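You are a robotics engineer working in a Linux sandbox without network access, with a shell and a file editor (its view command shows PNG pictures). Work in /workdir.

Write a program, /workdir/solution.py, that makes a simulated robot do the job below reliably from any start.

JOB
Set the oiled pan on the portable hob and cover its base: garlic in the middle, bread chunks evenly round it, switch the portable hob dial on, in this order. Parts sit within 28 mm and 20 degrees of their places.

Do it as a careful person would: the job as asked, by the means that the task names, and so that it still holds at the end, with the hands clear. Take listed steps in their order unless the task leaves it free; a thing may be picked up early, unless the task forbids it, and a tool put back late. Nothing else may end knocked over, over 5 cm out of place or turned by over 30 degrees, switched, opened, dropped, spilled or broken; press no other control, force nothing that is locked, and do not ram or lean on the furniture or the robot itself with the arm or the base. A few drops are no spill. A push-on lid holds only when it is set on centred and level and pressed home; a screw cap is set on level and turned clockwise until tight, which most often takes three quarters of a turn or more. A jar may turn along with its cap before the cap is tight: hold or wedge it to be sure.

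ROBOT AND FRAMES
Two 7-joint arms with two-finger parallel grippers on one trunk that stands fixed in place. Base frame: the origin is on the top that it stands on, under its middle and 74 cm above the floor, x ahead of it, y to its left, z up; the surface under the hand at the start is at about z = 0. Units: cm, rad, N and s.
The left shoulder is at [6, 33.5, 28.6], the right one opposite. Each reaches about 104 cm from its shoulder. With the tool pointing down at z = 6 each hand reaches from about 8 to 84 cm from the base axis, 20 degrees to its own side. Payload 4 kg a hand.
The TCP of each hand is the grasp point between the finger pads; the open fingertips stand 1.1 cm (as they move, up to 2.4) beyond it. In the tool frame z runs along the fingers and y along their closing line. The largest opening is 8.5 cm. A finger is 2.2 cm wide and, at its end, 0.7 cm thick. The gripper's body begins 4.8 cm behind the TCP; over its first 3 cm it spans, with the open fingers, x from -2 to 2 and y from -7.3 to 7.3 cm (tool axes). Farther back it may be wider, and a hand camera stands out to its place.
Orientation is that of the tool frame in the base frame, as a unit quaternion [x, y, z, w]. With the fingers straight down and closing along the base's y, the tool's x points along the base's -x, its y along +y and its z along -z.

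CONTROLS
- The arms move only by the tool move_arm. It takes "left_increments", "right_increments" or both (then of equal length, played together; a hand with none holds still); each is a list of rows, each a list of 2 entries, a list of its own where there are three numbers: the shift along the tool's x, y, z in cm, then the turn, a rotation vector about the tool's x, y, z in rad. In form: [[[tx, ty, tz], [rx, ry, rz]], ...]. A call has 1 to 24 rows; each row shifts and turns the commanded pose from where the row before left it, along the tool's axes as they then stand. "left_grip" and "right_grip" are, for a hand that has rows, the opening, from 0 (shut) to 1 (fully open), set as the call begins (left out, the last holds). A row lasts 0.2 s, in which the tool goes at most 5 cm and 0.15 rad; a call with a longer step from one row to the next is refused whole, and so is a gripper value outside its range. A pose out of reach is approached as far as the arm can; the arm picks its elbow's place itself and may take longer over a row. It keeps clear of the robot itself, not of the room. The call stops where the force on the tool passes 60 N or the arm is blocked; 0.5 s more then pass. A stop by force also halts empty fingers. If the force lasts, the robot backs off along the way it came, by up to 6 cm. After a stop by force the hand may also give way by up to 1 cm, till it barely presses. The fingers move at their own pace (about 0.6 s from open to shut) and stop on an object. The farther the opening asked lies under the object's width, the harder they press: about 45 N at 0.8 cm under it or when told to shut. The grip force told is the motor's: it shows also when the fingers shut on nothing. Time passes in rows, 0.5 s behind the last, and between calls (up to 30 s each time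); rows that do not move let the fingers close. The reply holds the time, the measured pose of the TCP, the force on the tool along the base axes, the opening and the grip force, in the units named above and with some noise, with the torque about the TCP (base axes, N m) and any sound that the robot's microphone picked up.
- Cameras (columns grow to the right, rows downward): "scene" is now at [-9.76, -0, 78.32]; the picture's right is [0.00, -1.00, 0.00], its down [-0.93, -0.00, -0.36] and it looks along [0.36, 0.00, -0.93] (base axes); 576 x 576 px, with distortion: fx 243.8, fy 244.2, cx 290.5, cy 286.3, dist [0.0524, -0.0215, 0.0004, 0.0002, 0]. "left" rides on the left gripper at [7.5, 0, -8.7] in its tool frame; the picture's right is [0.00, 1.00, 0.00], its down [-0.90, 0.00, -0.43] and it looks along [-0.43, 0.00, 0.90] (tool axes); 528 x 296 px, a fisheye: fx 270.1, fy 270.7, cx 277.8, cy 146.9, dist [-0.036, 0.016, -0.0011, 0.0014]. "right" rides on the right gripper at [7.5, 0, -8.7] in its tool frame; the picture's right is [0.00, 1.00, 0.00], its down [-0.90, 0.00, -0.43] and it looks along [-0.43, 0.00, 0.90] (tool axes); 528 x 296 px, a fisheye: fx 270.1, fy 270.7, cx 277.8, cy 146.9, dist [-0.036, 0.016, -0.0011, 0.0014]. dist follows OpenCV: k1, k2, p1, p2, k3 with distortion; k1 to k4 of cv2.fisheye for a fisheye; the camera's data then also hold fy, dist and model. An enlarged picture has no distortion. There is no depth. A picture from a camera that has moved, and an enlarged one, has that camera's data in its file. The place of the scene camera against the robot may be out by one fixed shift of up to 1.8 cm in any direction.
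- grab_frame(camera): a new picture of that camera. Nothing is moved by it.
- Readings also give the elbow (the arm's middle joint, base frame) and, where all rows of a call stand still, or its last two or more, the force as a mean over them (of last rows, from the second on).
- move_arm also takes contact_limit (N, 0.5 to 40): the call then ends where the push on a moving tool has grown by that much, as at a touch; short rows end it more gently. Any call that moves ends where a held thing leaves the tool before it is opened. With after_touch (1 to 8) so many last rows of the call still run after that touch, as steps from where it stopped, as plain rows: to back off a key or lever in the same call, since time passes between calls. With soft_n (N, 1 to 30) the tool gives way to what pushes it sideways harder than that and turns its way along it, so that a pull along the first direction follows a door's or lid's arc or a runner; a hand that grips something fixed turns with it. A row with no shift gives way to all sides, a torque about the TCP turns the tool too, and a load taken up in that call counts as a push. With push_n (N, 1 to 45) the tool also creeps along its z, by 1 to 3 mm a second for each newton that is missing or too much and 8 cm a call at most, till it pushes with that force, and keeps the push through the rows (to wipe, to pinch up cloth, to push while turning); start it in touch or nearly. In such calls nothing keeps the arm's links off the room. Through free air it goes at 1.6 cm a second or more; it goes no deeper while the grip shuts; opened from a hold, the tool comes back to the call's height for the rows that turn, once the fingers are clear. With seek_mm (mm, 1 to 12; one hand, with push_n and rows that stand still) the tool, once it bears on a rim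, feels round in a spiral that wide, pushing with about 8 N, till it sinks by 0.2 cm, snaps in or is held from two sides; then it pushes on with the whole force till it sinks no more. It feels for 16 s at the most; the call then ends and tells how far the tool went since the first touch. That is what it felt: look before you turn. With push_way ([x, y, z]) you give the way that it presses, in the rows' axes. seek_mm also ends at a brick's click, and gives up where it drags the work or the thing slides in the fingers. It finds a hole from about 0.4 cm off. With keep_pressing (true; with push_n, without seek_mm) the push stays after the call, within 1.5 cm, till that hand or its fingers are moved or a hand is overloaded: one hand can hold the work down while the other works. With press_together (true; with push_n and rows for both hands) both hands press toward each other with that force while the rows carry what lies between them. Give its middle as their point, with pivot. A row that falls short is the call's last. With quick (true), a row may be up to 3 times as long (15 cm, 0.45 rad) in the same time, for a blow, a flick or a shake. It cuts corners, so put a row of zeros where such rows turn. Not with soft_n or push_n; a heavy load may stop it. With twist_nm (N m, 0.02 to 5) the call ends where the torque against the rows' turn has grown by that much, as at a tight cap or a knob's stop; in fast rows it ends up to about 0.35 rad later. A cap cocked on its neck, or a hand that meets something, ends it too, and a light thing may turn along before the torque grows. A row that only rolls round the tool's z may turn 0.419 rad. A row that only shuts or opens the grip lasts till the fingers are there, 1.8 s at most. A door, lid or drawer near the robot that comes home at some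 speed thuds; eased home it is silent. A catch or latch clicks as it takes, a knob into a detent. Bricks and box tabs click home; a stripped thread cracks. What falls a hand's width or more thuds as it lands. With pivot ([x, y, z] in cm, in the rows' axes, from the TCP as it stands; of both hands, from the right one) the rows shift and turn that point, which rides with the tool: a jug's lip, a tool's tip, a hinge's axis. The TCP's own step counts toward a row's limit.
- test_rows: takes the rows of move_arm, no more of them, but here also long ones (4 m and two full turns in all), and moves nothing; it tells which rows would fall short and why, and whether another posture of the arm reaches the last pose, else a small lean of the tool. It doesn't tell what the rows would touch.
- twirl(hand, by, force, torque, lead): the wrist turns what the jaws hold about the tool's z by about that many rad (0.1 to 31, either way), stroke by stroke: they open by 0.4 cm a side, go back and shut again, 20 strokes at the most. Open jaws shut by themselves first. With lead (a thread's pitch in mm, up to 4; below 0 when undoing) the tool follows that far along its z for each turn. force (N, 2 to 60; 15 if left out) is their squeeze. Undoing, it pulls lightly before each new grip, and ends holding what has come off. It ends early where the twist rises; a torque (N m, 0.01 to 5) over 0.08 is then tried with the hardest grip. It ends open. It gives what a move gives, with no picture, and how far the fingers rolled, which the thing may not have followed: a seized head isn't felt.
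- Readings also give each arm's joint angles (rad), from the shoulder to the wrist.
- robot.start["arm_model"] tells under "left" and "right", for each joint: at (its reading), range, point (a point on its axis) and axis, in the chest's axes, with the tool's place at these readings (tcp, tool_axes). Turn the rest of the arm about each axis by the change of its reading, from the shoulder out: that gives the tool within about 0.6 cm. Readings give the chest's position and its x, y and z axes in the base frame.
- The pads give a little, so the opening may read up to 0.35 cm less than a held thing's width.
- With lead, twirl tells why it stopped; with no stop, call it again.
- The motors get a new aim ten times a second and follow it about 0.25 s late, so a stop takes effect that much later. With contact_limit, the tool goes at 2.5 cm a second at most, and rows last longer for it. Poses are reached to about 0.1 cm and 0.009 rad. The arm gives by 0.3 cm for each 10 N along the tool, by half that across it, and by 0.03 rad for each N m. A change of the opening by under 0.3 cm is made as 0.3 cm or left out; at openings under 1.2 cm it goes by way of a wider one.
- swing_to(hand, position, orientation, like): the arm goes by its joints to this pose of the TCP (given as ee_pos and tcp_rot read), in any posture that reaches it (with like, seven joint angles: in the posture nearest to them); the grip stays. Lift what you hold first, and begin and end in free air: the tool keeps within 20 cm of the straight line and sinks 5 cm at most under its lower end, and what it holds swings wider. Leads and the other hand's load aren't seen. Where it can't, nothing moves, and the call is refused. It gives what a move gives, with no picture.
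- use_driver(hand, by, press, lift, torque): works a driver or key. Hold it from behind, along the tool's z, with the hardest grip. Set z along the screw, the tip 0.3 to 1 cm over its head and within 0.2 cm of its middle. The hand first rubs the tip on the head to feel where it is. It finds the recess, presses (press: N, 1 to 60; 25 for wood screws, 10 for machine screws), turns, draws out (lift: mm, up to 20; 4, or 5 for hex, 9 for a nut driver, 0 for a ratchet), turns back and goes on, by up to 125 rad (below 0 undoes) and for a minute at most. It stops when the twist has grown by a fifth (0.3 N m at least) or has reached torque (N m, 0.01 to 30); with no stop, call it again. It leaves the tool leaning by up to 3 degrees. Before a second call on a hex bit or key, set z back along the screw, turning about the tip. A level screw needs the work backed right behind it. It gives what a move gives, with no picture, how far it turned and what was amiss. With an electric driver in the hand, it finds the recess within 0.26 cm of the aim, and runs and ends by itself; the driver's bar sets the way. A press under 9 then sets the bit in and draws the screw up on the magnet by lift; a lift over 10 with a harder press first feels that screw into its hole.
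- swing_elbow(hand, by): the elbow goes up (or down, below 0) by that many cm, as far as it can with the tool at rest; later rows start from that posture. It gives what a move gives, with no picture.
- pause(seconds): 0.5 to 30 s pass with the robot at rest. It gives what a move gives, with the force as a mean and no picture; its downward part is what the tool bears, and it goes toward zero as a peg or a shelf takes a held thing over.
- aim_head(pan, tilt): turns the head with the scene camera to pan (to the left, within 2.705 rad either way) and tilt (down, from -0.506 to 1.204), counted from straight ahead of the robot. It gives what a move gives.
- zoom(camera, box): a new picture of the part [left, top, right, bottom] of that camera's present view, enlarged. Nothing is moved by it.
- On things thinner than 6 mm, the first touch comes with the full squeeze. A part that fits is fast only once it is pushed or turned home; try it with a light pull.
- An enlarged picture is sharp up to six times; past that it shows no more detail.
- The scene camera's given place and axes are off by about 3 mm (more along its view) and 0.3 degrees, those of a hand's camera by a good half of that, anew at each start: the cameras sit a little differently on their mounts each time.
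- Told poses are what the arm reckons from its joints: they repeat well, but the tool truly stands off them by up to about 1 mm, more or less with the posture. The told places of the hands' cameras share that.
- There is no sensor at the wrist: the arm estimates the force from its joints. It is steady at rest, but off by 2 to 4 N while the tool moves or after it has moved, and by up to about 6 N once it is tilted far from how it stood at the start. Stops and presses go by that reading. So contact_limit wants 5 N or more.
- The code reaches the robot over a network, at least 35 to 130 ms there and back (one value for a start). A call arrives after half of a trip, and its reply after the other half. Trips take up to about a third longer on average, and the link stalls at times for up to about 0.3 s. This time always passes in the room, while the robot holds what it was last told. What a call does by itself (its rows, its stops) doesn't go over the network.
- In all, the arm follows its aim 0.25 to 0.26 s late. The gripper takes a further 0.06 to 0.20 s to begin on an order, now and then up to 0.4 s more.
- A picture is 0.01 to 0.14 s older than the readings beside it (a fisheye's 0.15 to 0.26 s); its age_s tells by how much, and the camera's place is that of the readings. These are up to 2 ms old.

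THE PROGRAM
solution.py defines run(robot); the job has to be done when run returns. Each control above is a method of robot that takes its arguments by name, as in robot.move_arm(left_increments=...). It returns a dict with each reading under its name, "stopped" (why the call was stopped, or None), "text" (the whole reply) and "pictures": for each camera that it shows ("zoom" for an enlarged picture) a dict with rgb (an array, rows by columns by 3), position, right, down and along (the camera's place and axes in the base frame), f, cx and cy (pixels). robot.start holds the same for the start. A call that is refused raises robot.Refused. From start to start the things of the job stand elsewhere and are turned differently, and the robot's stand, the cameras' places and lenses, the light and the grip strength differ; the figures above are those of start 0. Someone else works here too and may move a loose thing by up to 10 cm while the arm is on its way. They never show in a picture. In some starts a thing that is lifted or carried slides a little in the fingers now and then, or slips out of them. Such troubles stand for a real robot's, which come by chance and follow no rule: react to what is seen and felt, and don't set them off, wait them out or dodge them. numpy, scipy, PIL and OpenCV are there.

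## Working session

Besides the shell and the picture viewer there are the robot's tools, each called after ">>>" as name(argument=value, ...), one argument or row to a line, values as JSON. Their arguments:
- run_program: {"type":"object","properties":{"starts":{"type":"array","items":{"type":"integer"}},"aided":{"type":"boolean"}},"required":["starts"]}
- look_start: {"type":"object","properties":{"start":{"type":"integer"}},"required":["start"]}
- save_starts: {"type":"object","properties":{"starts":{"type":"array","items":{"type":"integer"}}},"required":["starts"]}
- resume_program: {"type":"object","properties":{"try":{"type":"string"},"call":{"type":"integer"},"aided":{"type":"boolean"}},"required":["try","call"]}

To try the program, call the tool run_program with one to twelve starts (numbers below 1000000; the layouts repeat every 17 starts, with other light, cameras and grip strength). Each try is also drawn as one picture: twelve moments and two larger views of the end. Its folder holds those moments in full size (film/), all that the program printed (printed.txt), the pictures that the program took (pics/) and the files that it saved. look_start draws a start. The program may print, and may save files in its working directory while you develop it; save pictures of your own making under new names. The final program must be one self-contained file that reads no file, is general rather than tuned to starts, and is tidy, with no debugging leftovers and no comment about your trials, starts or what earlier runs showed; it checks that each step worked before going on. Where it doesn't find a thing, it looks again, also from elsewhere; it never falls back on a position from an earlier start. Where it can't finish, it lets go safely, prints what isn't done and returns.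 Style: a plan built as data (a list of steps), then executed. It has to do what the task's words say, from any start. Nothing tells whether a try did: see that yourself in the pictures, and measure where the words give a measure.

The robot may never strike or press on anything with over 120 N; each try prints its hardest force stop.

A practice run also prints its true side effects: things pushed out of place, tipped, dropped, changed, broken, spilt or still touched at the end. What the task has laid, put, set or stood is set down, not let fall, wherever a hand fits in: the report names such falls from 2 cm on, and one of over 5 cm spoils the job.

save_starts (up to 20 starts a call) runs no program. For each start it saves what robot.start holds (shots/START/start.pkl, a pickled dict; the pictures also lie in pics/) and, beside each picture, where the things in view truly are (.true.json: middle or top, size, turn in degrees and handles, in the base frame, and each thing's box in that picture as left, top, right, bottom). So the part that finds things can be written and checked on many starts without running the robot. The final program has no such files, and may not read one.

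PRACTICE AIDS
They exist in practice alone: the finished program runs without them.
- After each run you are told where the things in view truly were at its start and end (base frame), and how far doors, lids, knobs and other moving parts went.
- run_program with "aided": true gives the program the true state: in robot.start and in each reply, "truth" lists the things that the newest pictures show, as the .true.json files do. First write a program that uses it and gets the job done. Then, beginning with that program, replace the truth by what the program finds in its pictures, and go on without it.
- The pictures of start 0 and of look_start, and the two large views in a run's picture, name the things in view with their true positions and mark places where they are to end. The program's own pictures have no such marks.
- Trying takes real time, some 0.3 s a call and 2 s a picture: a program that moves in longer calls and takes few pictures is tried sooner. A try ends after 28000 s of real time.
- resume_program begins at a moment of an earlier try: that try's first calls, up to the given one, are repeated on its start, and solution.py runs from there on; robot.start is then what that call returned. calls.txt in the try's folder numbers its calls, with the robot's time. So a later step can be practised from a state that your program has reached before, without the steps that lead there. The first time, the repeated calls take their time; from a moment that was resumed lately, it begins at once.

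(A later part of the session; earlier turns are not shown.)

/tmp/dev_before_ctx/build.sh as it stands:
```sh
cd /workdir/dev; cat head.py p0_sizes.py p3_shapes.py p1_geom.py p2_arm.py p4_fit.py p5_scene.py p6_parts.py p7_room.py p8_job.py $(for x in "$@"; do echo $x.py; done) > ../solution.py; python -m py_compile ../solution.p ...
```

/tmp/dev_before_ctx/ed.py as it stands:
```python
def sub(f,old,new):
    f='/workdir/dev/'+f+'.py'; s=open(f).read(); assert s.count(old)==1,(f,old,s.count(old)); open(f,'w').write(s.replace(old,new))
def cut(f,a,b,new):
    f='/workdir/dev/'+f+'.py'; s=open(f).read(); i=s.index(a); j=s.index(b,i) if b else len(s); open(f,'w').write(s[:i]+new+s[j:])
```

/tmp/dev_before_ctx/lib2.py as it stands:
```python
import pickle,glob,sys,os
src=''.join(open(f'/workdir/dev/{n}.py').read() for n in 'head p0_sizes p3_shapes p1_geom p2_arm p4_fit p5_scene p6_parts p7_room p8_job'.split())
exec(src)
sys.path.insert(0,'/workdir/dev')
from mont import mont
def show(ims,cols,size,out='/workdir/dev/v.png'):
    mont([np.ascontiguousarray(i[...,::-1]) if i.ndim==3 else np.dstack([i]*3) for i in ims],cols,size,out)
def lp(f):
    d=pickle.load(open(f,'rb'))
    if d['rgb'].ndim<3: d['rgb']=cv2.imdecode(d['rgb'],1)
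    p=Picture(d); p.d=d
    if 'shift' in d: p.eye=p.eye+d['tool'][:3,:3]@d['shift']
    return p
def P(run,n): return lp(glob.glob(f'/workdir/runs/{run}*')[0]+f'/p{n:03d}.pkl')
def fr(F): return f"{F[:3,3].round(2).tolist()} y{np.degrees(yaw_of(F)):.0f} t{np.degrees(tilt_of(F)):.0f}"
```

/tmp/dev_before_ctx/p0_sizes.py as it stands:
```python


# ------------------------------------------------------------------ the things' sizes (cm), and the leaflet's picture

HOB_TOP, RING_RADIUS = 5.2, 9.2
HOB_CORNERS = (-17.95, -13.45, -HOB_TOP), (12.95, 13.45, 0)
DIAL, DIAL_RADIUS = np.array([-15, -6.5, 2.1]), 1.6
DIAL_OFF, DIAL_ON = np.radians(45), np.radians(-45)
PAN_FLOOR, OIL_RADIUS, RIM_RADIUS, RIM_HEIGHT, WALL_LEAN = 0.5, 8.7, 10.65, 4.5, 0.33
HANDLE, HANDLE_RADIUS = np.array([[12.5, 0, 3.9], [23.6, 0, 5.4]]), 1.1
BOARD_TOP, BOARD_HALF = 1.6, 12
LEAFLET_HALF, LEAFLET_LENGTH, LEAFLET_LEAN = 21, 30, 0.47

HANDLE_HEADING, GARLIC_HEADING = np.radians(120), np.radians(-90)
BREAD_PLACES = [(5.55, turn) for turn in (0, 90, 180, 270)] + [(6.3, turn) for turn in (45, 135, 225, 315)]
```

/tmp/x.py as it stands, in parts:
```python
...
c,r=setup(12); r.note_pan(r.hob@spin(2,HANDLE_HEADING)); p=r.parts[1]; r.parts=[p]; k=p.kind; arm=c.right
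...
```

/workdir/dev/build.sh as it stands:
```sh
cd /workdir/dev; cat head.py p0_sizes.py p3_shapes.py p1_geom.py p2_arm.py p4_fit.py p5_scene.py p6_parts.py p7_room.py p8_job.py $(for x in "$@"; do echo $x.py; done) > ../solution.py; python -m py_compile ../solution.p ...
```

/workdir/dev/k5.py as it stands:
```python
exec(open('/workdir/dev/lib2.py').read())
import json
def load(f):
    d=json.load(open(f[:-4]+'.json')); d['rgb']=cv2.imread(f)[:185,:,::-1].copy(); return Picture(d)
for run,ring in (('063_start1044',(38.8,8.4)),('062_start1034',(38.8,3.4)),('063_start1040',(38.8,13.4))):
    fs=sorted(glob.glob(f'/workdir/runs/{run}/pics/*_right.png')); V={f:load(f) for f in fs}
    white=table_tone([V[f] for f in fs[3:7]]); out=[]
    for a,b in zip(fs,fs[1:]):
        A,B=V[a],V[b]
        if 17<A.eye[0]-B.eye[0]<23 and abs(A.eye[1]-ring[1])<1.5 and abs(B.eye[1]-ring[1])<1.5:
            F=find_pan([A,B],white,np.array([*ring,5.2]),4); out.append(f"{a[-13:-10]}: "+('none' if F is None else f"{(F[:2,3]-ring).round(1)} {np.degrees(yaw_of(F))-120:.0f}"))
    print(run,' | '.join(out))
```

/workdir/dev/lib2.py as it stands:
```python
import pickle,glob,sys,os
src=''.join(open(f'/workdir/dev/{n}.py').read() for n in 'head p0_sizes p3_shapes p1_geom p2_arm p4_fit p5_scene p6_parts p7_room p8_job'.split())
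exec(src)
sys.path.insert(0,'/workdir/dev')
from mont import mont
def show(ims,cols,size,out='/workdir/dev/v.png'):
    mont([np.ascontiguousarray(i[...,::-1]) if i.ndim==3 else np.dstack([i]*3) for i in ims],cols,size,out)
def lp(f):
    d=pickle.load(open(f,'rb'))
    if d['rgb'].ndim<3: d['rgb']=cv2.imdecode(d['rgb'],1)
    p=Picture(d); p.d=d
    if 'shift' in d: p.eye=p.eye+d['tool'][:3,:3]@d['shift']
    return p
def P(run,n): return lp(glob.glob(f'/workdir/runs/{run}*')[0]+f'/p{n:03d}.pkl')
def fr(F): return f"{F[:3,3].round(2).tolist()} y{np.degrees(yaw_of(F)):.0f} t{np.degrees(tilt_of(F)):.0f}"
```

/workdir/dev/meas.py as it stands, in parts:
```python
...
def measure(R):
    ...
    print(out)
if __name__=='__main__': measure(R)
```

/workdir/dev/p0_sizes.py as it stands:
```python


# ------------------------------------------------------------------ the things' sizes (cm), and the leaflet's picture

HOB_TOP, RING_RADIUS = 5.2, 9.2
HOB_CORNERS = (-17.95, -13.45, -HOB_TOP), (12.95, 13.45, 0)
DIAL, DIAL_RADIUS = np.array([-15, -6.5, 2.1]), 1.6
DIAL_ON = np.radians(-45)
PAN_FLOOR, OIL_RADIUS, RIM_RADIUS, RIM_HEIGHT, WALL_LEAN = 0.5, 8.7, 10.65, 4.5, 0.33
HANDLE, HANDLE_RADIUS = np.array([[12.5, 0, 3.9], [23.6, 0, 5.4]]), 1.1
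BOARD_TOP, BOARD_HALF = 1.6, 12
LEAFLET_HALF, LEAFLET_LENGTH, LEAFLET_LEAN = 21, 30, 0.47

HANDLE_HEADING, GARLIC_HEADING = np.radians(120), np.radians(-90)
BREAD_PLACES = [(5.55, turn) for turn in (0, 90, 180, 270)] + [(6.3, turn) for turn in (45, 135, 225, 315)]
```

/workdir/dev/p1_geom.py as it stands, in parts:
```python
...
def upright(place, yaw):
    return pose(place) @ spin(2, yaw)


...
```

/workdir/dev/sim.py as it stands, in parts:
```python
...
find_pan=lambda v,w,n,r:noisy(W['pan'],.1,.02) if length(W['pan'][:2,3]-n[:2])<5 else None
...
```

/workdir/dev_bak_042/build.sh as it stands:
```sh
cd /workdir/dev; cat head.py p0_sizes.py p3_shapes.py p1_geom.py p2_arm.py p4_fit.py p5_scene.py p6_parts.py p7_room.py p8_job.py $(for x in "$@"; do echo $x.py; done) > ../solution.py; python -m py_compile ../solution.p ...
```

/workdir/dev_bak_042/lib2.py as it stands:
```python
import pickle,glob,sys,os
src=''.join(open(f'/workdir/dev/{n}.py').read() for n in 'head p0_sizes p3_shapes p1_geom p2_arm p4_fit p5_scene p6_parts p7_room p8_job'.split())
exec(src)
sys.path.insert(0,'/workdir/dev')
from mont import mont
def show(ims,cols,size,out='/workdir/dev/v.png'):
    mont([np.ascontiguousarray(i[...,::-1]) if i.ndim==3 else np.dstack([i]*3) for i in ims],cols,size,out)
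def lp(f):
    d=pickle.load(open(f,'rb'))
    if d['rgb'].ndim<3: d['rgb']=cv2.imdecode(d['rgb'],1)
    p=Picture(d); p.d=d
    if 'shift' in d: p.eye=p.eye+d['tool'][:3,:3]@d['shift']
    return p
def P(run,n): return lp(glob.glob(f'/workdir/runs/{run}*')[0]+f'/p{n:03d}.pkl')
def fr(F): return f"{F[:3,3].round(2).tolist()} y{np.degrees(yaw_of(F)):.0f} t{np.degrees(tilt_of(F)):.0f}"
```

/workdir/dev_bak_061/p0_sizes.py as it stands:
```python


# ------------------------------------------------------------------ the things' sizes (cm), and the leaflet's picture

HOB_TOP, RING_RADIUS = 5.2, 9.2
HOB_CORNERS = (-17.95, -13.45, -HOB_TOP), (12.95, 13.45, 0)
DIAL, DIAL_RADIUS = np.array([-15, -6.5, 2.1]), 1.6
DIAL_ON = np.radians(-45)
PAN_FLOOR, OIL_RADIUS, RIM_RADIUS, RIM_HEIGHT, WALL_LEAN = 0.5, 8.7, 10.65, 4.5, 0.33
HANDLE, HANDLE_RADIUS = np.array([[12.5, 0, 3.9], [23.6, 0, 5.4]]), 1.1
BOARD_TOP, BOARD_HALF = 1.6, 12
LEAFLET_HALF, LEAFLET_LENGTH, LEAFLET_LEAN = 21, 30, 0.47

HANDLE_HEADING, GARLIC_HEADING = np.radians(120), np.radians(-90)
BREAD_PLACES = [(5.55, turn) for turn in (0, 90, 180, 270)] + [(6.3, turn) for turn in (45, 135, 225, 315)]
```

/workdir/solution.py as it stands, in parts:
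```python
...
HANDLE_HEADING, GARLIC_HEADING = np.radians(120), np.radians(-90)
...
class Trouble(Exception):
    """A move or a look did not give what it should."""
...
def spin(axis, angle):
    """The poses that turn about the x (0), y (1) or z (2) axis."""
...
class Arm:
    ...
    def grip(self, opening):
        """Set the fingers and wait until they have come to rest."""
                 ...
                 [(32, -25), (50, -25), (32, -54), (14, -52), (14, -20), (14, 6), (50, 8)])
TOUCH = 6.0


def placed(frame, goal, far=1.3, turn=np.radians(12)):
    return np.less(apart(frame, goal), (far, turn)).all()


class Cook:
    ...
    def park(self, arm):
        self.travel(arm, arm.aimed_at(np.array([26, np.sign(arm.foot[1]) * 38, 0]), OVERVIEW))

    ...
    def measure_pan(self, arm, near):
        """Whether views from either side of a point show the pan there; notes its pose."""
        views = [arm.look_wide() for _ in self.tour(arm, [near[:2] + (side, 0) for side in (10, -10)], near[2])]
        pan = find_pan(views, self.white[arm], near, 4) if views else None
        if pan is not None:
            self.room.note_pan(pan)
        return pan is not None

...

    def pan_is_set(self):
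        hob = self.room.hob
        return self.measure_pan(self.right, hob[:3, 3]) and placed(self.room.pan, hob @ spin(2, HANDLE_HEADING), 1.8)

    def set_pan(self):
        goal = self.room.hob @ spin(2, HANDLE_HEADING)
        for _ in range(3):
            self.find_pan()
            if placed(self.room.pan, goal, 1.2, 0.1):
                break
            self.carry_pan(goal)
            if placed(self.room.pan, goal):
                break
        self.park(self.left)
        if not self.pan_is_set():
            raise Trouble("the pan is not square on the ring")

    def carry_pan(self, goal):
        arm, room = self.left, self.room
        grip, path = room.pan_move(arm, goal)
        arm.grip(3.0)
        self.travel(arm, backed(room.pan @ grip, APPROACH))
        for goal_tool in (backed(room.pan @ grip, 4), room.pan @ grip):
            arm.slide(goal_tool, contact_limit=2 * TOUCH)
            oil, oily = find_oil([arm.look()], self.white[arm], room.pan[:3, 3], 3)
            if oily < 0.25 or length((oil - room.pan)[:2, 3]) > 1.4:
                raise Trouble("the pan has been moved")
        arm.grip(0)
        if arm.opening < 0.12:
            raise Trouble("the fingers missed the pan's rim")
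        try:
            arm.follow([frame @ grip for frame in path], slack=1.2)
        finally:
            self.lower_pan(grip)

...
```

```bash
cd /workdir && cp -r dev dev_bak_063 && python - <<'E'
exec(open('dev/ed.py').read())
cut('p8_job','    def pan_is_set(self):','    def carry_pan(self, goal):','''    def pan_is_set(self, leeway):
        hob = self.room.hob
        return self.measure_pan(self.right, hob[:3, 3]) and placed(self.room.pan, hob @ spin(2, HANDLE_HEADING), *leeway)

    def set_pan(self):
        """Take the pan to the ring and look at it with the other hand; if it has landed a little off, set it afresh."""
        for leeway in (PAN_SQUARE, PAN_SQUARE, PAN_PASSABLE):
            self.bring_pan(self.room.hob @ spin(2, HANDLE_HEADING))
            self.park(self.left)
            if self.pan_is_set(leeway):
                return
        raise Trouble("the pan is not square on the ring")

    def bring_pan(self, goal):
        """Take the pan from wherever it is to a pose; a wide turn takes more than one grip."""
        for _ in range(3):
            self.find_pan()
            if placed(self.room.pan, goal, 0.6, 0.05):
                return
            self.carry_pan(goal)
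            if placed(self.room.pan, goal):
                return

''')
sub('p8_job','TOUCH = 6.0\n','PAN_SQUARE, PAN_PASSABLE = (1.0, np.radians(5)), (1.5, np.radians(8))\nTOUCH = 6.0\n')
sub('p8_job','if not self.pan_is_set():\n            self.set_pan()','if not self.pan_is_set(PAN_PASSABLE):\n            self.set_pan()')
E
sh dev/build.sh && awk 'length>125' solution.py | wc -l && diff dev/final_v3.py solution.py; cp solution.py dev/final_v4.py; grep -n "pan_is_set\|set_pan" dev/sim.py dev/log.py
```

```text
1864 ../solution.py
0
1377a1378
> PAN_SQUARE, PAN_PASSABLE = (1.0, np.radians(5)), (1.5, np.radians(8))
1517c1518
<     def pan_is_set(self):
---
>     def pan_is_set(self, leeway):
1519c1520
<         return self.measure_pan(self.right, hob[:3, 3]) and placed(self.room.pan, hob @ spin(2, HANDLE_HEADING), 1.8)
---
>         return self.measure_pan(self.right, hob[:3, 3]) and placed(self.room.pan, hob @ spin(2, HANDLE_HEADING), *leeway)
1522c1523,1532
<         goal = self.room.hob @ spin(2, HANDLE_HEADING)
---
>         """Take the pan to the ring and look at it with the other hand; if it has landed a little off, set it afresh."""
>         for leeway in (PAN_SQUARE, PAN_SQUARE, PAN_PASSABLE):
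>             self.bring_pan(self.room.hob @ spin(2, HANDLE_HEADING))
>             self.park(self.left)
>             if self.pan_is_set(leeway):
>                 return
>         raise Trouble("the pan is not square on the ring")
> 
>     def bring_pan(self, goal):
>         """Take the pan from wherever it is to a pose; a wide turn takes more than one grip."""
1525,1526c1535,1536
<             if placed(self.room.pan, goal, 1.2, 0.1):
<                 break
---
>             if placed(self.room.pan, goal, 0.6, 0.05):
>                 return
1529,1532c1539
<                 break
<         self.park(self.left)
<         if not self.pan_is_set():
<             raise Trouble("the pan is not square on the ring")
---
>                 return
1718c1725
<         if not self.pan_is_set():
---
>         if not self.pan_is_set(PAN_PASSABLE):
```

>>> run_program(
  starts=[1044],
)

```text
start 1044: the program ran to its end; ended at 1247 s after 716 calls; force stops 0; side effects: none; picture: runs/064_start1044/film.png
truly, at the start (base frame, cm): oiled pan middle [36.1, 42.5, 3.3], turned -120.0 degrees; garlic clove middle [46.5, -7.2, 2.5], turned 12.0 degrees; bread chunk middle [22.0, -34.4, 1.5], turned -118.0 degrees; bread chunk middle [33.6, -29.6, 3.1], turned 4.0 degrees; bread chunk middle [32.0, -37.4, 1.5], turned -154.0 degrees; bread chunk middle [19.6, -6.8, 1.5], turned -172.0 degrees; bread chunk middle [18.8, -26.3, 1.5], turned -64.0 degrees; bread chunk middle [42.6, -36.2, 1.5], turned -168.0 degrees; bread chunk middle [43.5, -18.9, 3.1], turned 94.0 degrees; bread chunk middle [47.4, -26.6, 3.1], turned 108.0 degrees; portable hob dial middle [23.8, 1.9, 6.3], turned to 0.0 degrees (shut 0.0, open 90.0); leaflet middle [62.4,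 -21.6, 13.3], turned -90.0 degrees; bread board middle [35.7, -19.5, 0.8], turned -87.0 degrees
truly, at the end (base frame, cm): oiled pan middle [35.8, 14.2, 8.5], turned -149.0 degrees; garlic clove middle [39.4, 8.7, 6.6], turned -90.0 degrees; bread chunk middle [39.5, 14.4, 7.2], turned 92.0 degrees; bread chunk middle [33.9, 8.8, 7.2], turned 174.0 degrees; bread chunk middle [39.1, 3.2, 7.2], turned -92.0 degrees; bread chunk middle [43.6, 4.2, 7.2], turned -45.0 degrees; bread chunk middle [34.6, 4.6, 7.2], turned -134.0 degrees; bread chunk middle [44.9, 8.7, 7.2], turned -1.0 degrees; bread chunk middle [44.1, 13.0, 7.2], turned 46.0 degrees; bread chunk middle [34.9, 13.5, 7.2], turned 140.0 degrees; portable hob dial middle [23.8, 1.9, 6.3], turned to 90.0 degrees (shut 0.0, open 90.0); bread board middle [35.7, -19.5, 0.8], turned -87.0 degrees
truly, parts that move: portable hob dial turns from 0 (shut) to 90 (open) degrees: 0 at the start, 0 to 90 on the way, 90 at the end
lay a garlic clove in place 0: the fingers found no garlic clove
lay a bread chunk in place 1: the right arm ended 27.5 cm and 0.72 rad short (stopped in row 6 (right hand): the held thing left the tool; the commanded pose is now the measured one)
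lay a bread chunk in place 7: the right arm ended 1.0 cm and 0.05 rad short (stopped in row 13 (right hand): the held thing left the tool; the commanded pose is now the measured one)
Done: the pan is on the hob with its base covered, and the hob is on.
```

```bash
cd /workdir && sed -n 40,85p runs/064_start1044/calls.txt | cut -c1-120; python - <<'E'
src=open('dev/k5.py').read().replace("(('063_start1044',(38.8,8.4)),('062_start1034',(38.8,3.4)),('063_start1040',(38.8,13.4)))","(('064_start1044',(38.8,8.4)),)")
exec(src)
exec(open('dev/meas.py').read().replace("if __name__=='__main__': measure(R)",""))
measure({1044:((23.8,1.9),(35.8,14.2,-149),(39.4,8.7,-90),[(39.5,14.4,92),(33.9,8.8,174),(39.1,3.2,-92),(43.6,4.2,-45),(34.6,4.6,-134),(44.9,8.7,-1),(44.1,13.0,46),(34.9,13.5,140)])})
E
```

```text
40 102.0 s move_arm
41 104.4 s move_arm
42 104.4 s grab_frame
43 106.8 s move_arm
44 106.9 s grab_frame
45 108.5 s move_arm
46 109.4 s move_arm
47 115.5 s move_arm
48 117.7 s move_arm
49 120.0 s move_arm
50 121.4 s move_arm
51 123.1 s move_arm
52 128.5 s move_arm
53 129.3 s move_arm
54 134.8 s move_arm
55 136.3 s move_arm
56 136.4 s grab_frame
57 138.9 s move_arm
58 139.0 s grab_frame
59 142.8 s move_arm
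60 142.9 s zoom
61 146.1 s move_arm
62 146.1 s zoom
63 177.7 s move_arm
64 182.4 s move_arm
65 182.5 s zoom
66 183.9 s move_arm
67 186.1 s move_arm
68 187.4 s move_arm
69 188.8 s move_arm
70 190.2 s move_arm
71 191.5 s move_arm
72 192.9 s move_arm
73 194.2 s move_arm
74 195.6 s move_arm
75 196.9 s move_arm
76 198.3 s move_arm
77 199.8 s move_arm
78 201.2 s move_arm
79 202.5 s move_arm
80 203.9 s move_arm
81 205.2 s move_arm
82 206.6 s move_arm
83 207.9 s move_arm
84 209.3 s move_arm
85 210.6 s move_arm
064_start1044 069: [0.5 0.2] -0 | 122: [0.5 0.3] -0 | 214: [0.5 0.3] -0 | 550: [0.5 0.2] -0 | 728: [0.5 0.3] -0
1044 pan 0.4 cm 1 deg | from pan: 1.0 cm 7 deg, 8 places | from hob: 1.3 cm 6 deg, 8 places
```

View /workdir/runs/064_start1044/film.png

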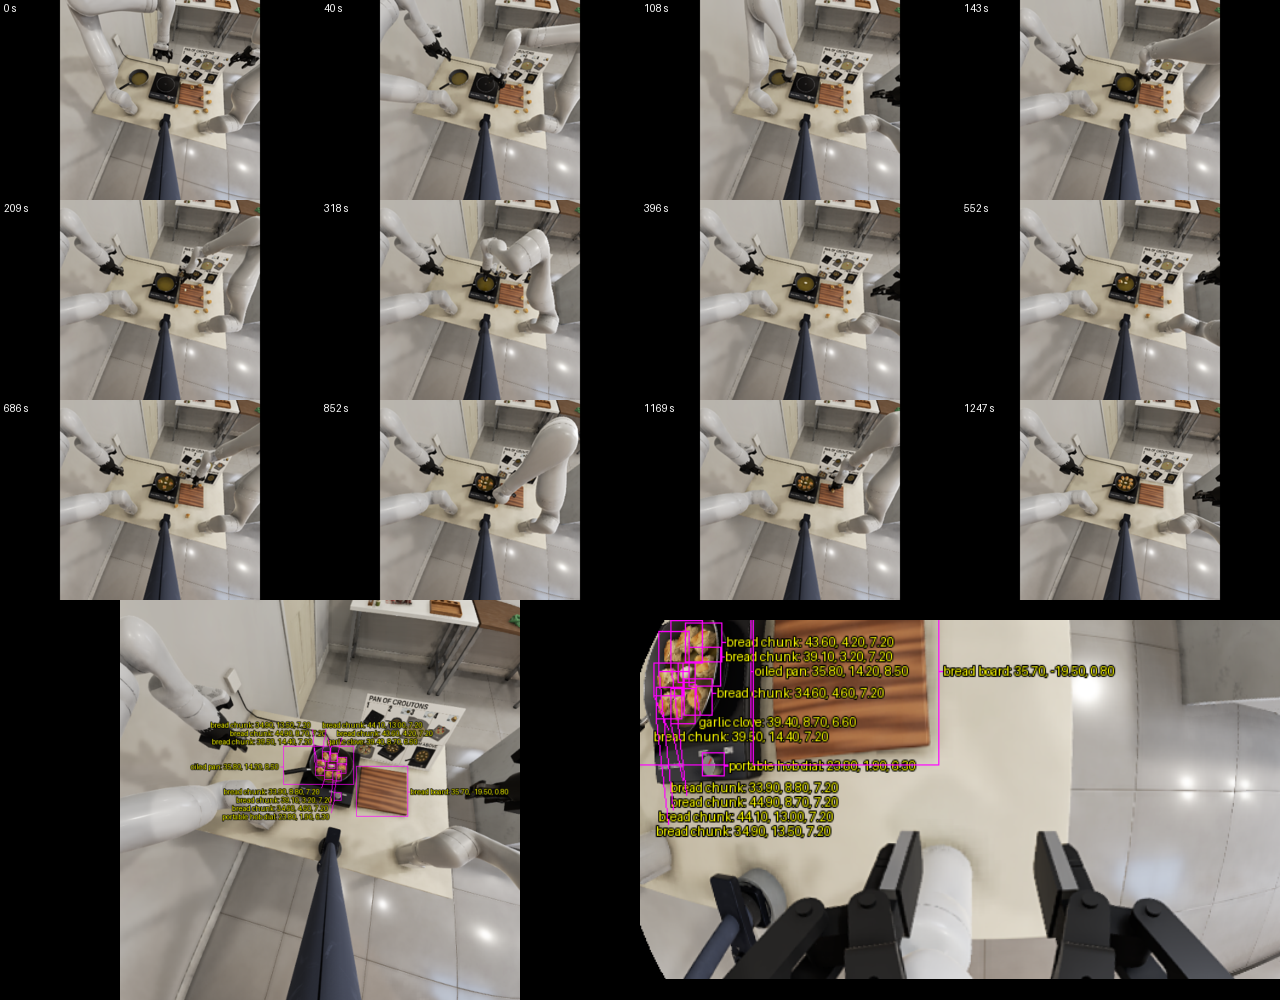

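```bash
cd /workdir && cat > dev/probe5.py <<'E'

PLAN = PLAN[:4] + PLAN[-1:]
E
sh dev/build.sh log probe5
```

```text
1949 ../solution.py
```

>>> resume_program(
  try="063_start1044",
  call=58,
)

```text
start 1044: the program ran to its end; ended at 432 s after 186 calls; force stops 0; side effects: none; picture: runs/065_start1044/film.png
truly, at the start (base frame, cm): oiled pan middle [36.1, 42.5, 3.3], turned -120.0 degrees; garlic clove middle [46.5, -7.2, 2.5], turned 12.0 degrees; bread chunk middle [22.0, -34.4, 1.5], turned -118.0 degrees; bread chunk middle [33.6, -29.6, 3.1], turned 4.0 degrees; bread chunk middle [32.0, -37.4, 1.5], turned -154.0 degrees; bread chunk middle [19.6, -6.8, 1.5], turned -172.0 degrees; bread chunk middle [18.8, -26.3, 1.5], turned -64.0 degrees; bread chunk middle [42.6, -36.2, 1.5], turned -168.0 degrees; bread chunk middle [43.5, -18.9, 3.1], turned 94.0 degrees; bread chunk middle [47.4, -26.6, 3.1], turned 108.0 degrees; portable hob dial middle [23.8, 1.9, 6.3], turned to 0.0 degrees (shut 0.0, open 90.0); leaflet middle [62.4, -21.6, 13.3], turned -90.0 degrees; bread board middle [35.7, -19.5, 0.8], turned -87.0 degrees
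truly, at the end (base frame, cm): oiled pan middle [37.7, 13.6, 8.5], turned -157.0 degrees; garlic clove middle [46.5, -7.2, 2.5], turned 12.0 degrees; bread chunk middle [22.0, -34.4, 1.5], turned -118.0 degrees; bread chunk middle [33.6, -29.6, 3.1], turned 4.0 degrees; bread chunk middle [32.0, -37.4, 1.5], turned -154.0 degrees; bread chunk middle [19.6, -6.8, 1.5], turned -172.0 degrees; bread chunk middle [18.8, -26.3, 1.5], turned -64.0 degrees; bread chunk middle [42.6, -36.2, 1.5], turned -168.0 degrees; bread chunk middle [43.5, -18.9, 3.1], turned 94.0 degrees; bread chunk middle [47.4, -26.6, 3.1], turned 108.0 degrees; portable hob dial middle [23.8, 1.9, 6.3], turned to 0.0 degrees (shut 0.0, open 90.0); bread board middle [35.7, -19.5, 0.8], turned -87.0 degrees
truly, parts that move: portable hob dial turns from 0 (shut) to 90 (open) degrees: 0 at the start, 0 to 0 on the way, 0 at the end
find the hob: the hob is not to be seen
find the hob: the hob is not to be seen
find the hob: the hob is not to be seen
find the hob: the hob is not to be seen
find the hob: the hob is not to be seen
find the hob: the hob is not to be seen
find the hob: the hob is not to be seen
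find the hob: the hob is not to be seen
find the hob: the hob is not to be seen
find the hob: the hob is not to be seen
find the hob: the hob is not to be seen
find the hob: the hob is not to be seen
find the hob: the hob is not to be seen
find the hob: the hob is not to be seen
find the hob: the hob is not to be seen
find the hob: the hob is not to be seen
find the hob: the hob is not to be seen
Not done:
```

```bash
cd /workdir && cat > dev/probe5.py <<'E'

def _seed(c): c.room.hob = upright((38.8, 8.4, HOB_TOP), 0.0)
PLAN = [PLAN[0], ("seed", _seed)] + PLAN[2:4] + PLAN[-1:]
E
sh dev/build.sh log probe5
```

```text
1950 ../solution.py
```

>>> resume_program(
  try="063_start1044",
  call=58,
)

```text
start 1044: the program ran to its end; ended at 260 s after 54 calls; force stops 0; side effects: none; picture: runs/066_start1044/film.png
truly, at the start (base frame, cm): oiled pan middle [36.1, 42.5, 3.3], turned -120.0 degrees; garlic clove middle [46.5, -7.2, 2.5], turned 12.0 degrees; bread chunk middle [22.0, -34.4, 1.5], turned -118.0 degrees; bread chunk middle [33.6, -29.6, 3.1], turned 4.0 degrees; bread chunk middle [32.0, -37.4, 1.5], turned -154.0 degrees; bread chunk middle [19.6, -6.8, 1.5], turned -172.0 degrees; bread chunk middle [18.8, -26.3, 1.5], turned -64.0 degrees; bread chunk middle [42.6, -36.2, 1.5], turned -168.0 degrees; bread chunk middle [43.5, -18.9, 3.1], turned 94.0 degrees; bread chunk middle [47.4, -26.6, 3.1], turned 108.0 degrees; portable hob dial middle [23.8, 1.9, 6.3], turned to 0.0 degrees (shut 0.0, open 90.0); leaflet middle [62.4, -21.6, 13.3], turned -90.0 degrees; bread board middle [35.7, -19.5, 0.8], turned -87.0 degrees
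truly, at the end (base frame, cm): oiled pan middle [35.6, 13.7, 8.5], turned -150.0 degrees; garlic clove middle [46.5, -7.2, 2.5], turned 12.0 degrees; bread chunk middle [22.0, -34.4, 1.5], turned -118.0 degrees; bread chunk middle [33.6, -29.6, 3.1], turned 4.0 degrees; bread chunk middle [32.0, -37.4, 1.5], turned -154.0 degrees; bread chunk middle [19.6, -6.8, 1.5], turned -172.0 degrees; bread chunk middle [18.8, -26.3, 1.5], turned -64.0 degrees; bread chunk middle [42.6, -36.2, 1.5], turned -168.0 degrees; bread chunk middle [43.5, -18.9, 3.1], turned 94.0 degrees; bread chunk middle [47.4, -26.6, 3.1], turned 108.0 degrees; portable hob dial middle [23.8, 1.9, 6.3], turned to 0.0 degrees (shut 0.0, open 90.0); bread board middle [35.7, -19.5, 0.8], turned -87.0 degrees
truly, parts that move: portable hob dial turns from 0 (shut) to 90 (open) degrees: 0 at the start, 0 to 0 on the way, 0 at the end
Done: the pan is on the hob with its base covered, and the hob is on.
```

```bash
cd /workdir && sh dev/build.sh && cmp solution.py dev/final_v4.py && echo clean
```

```text
1864 ../solution.py
clean
```

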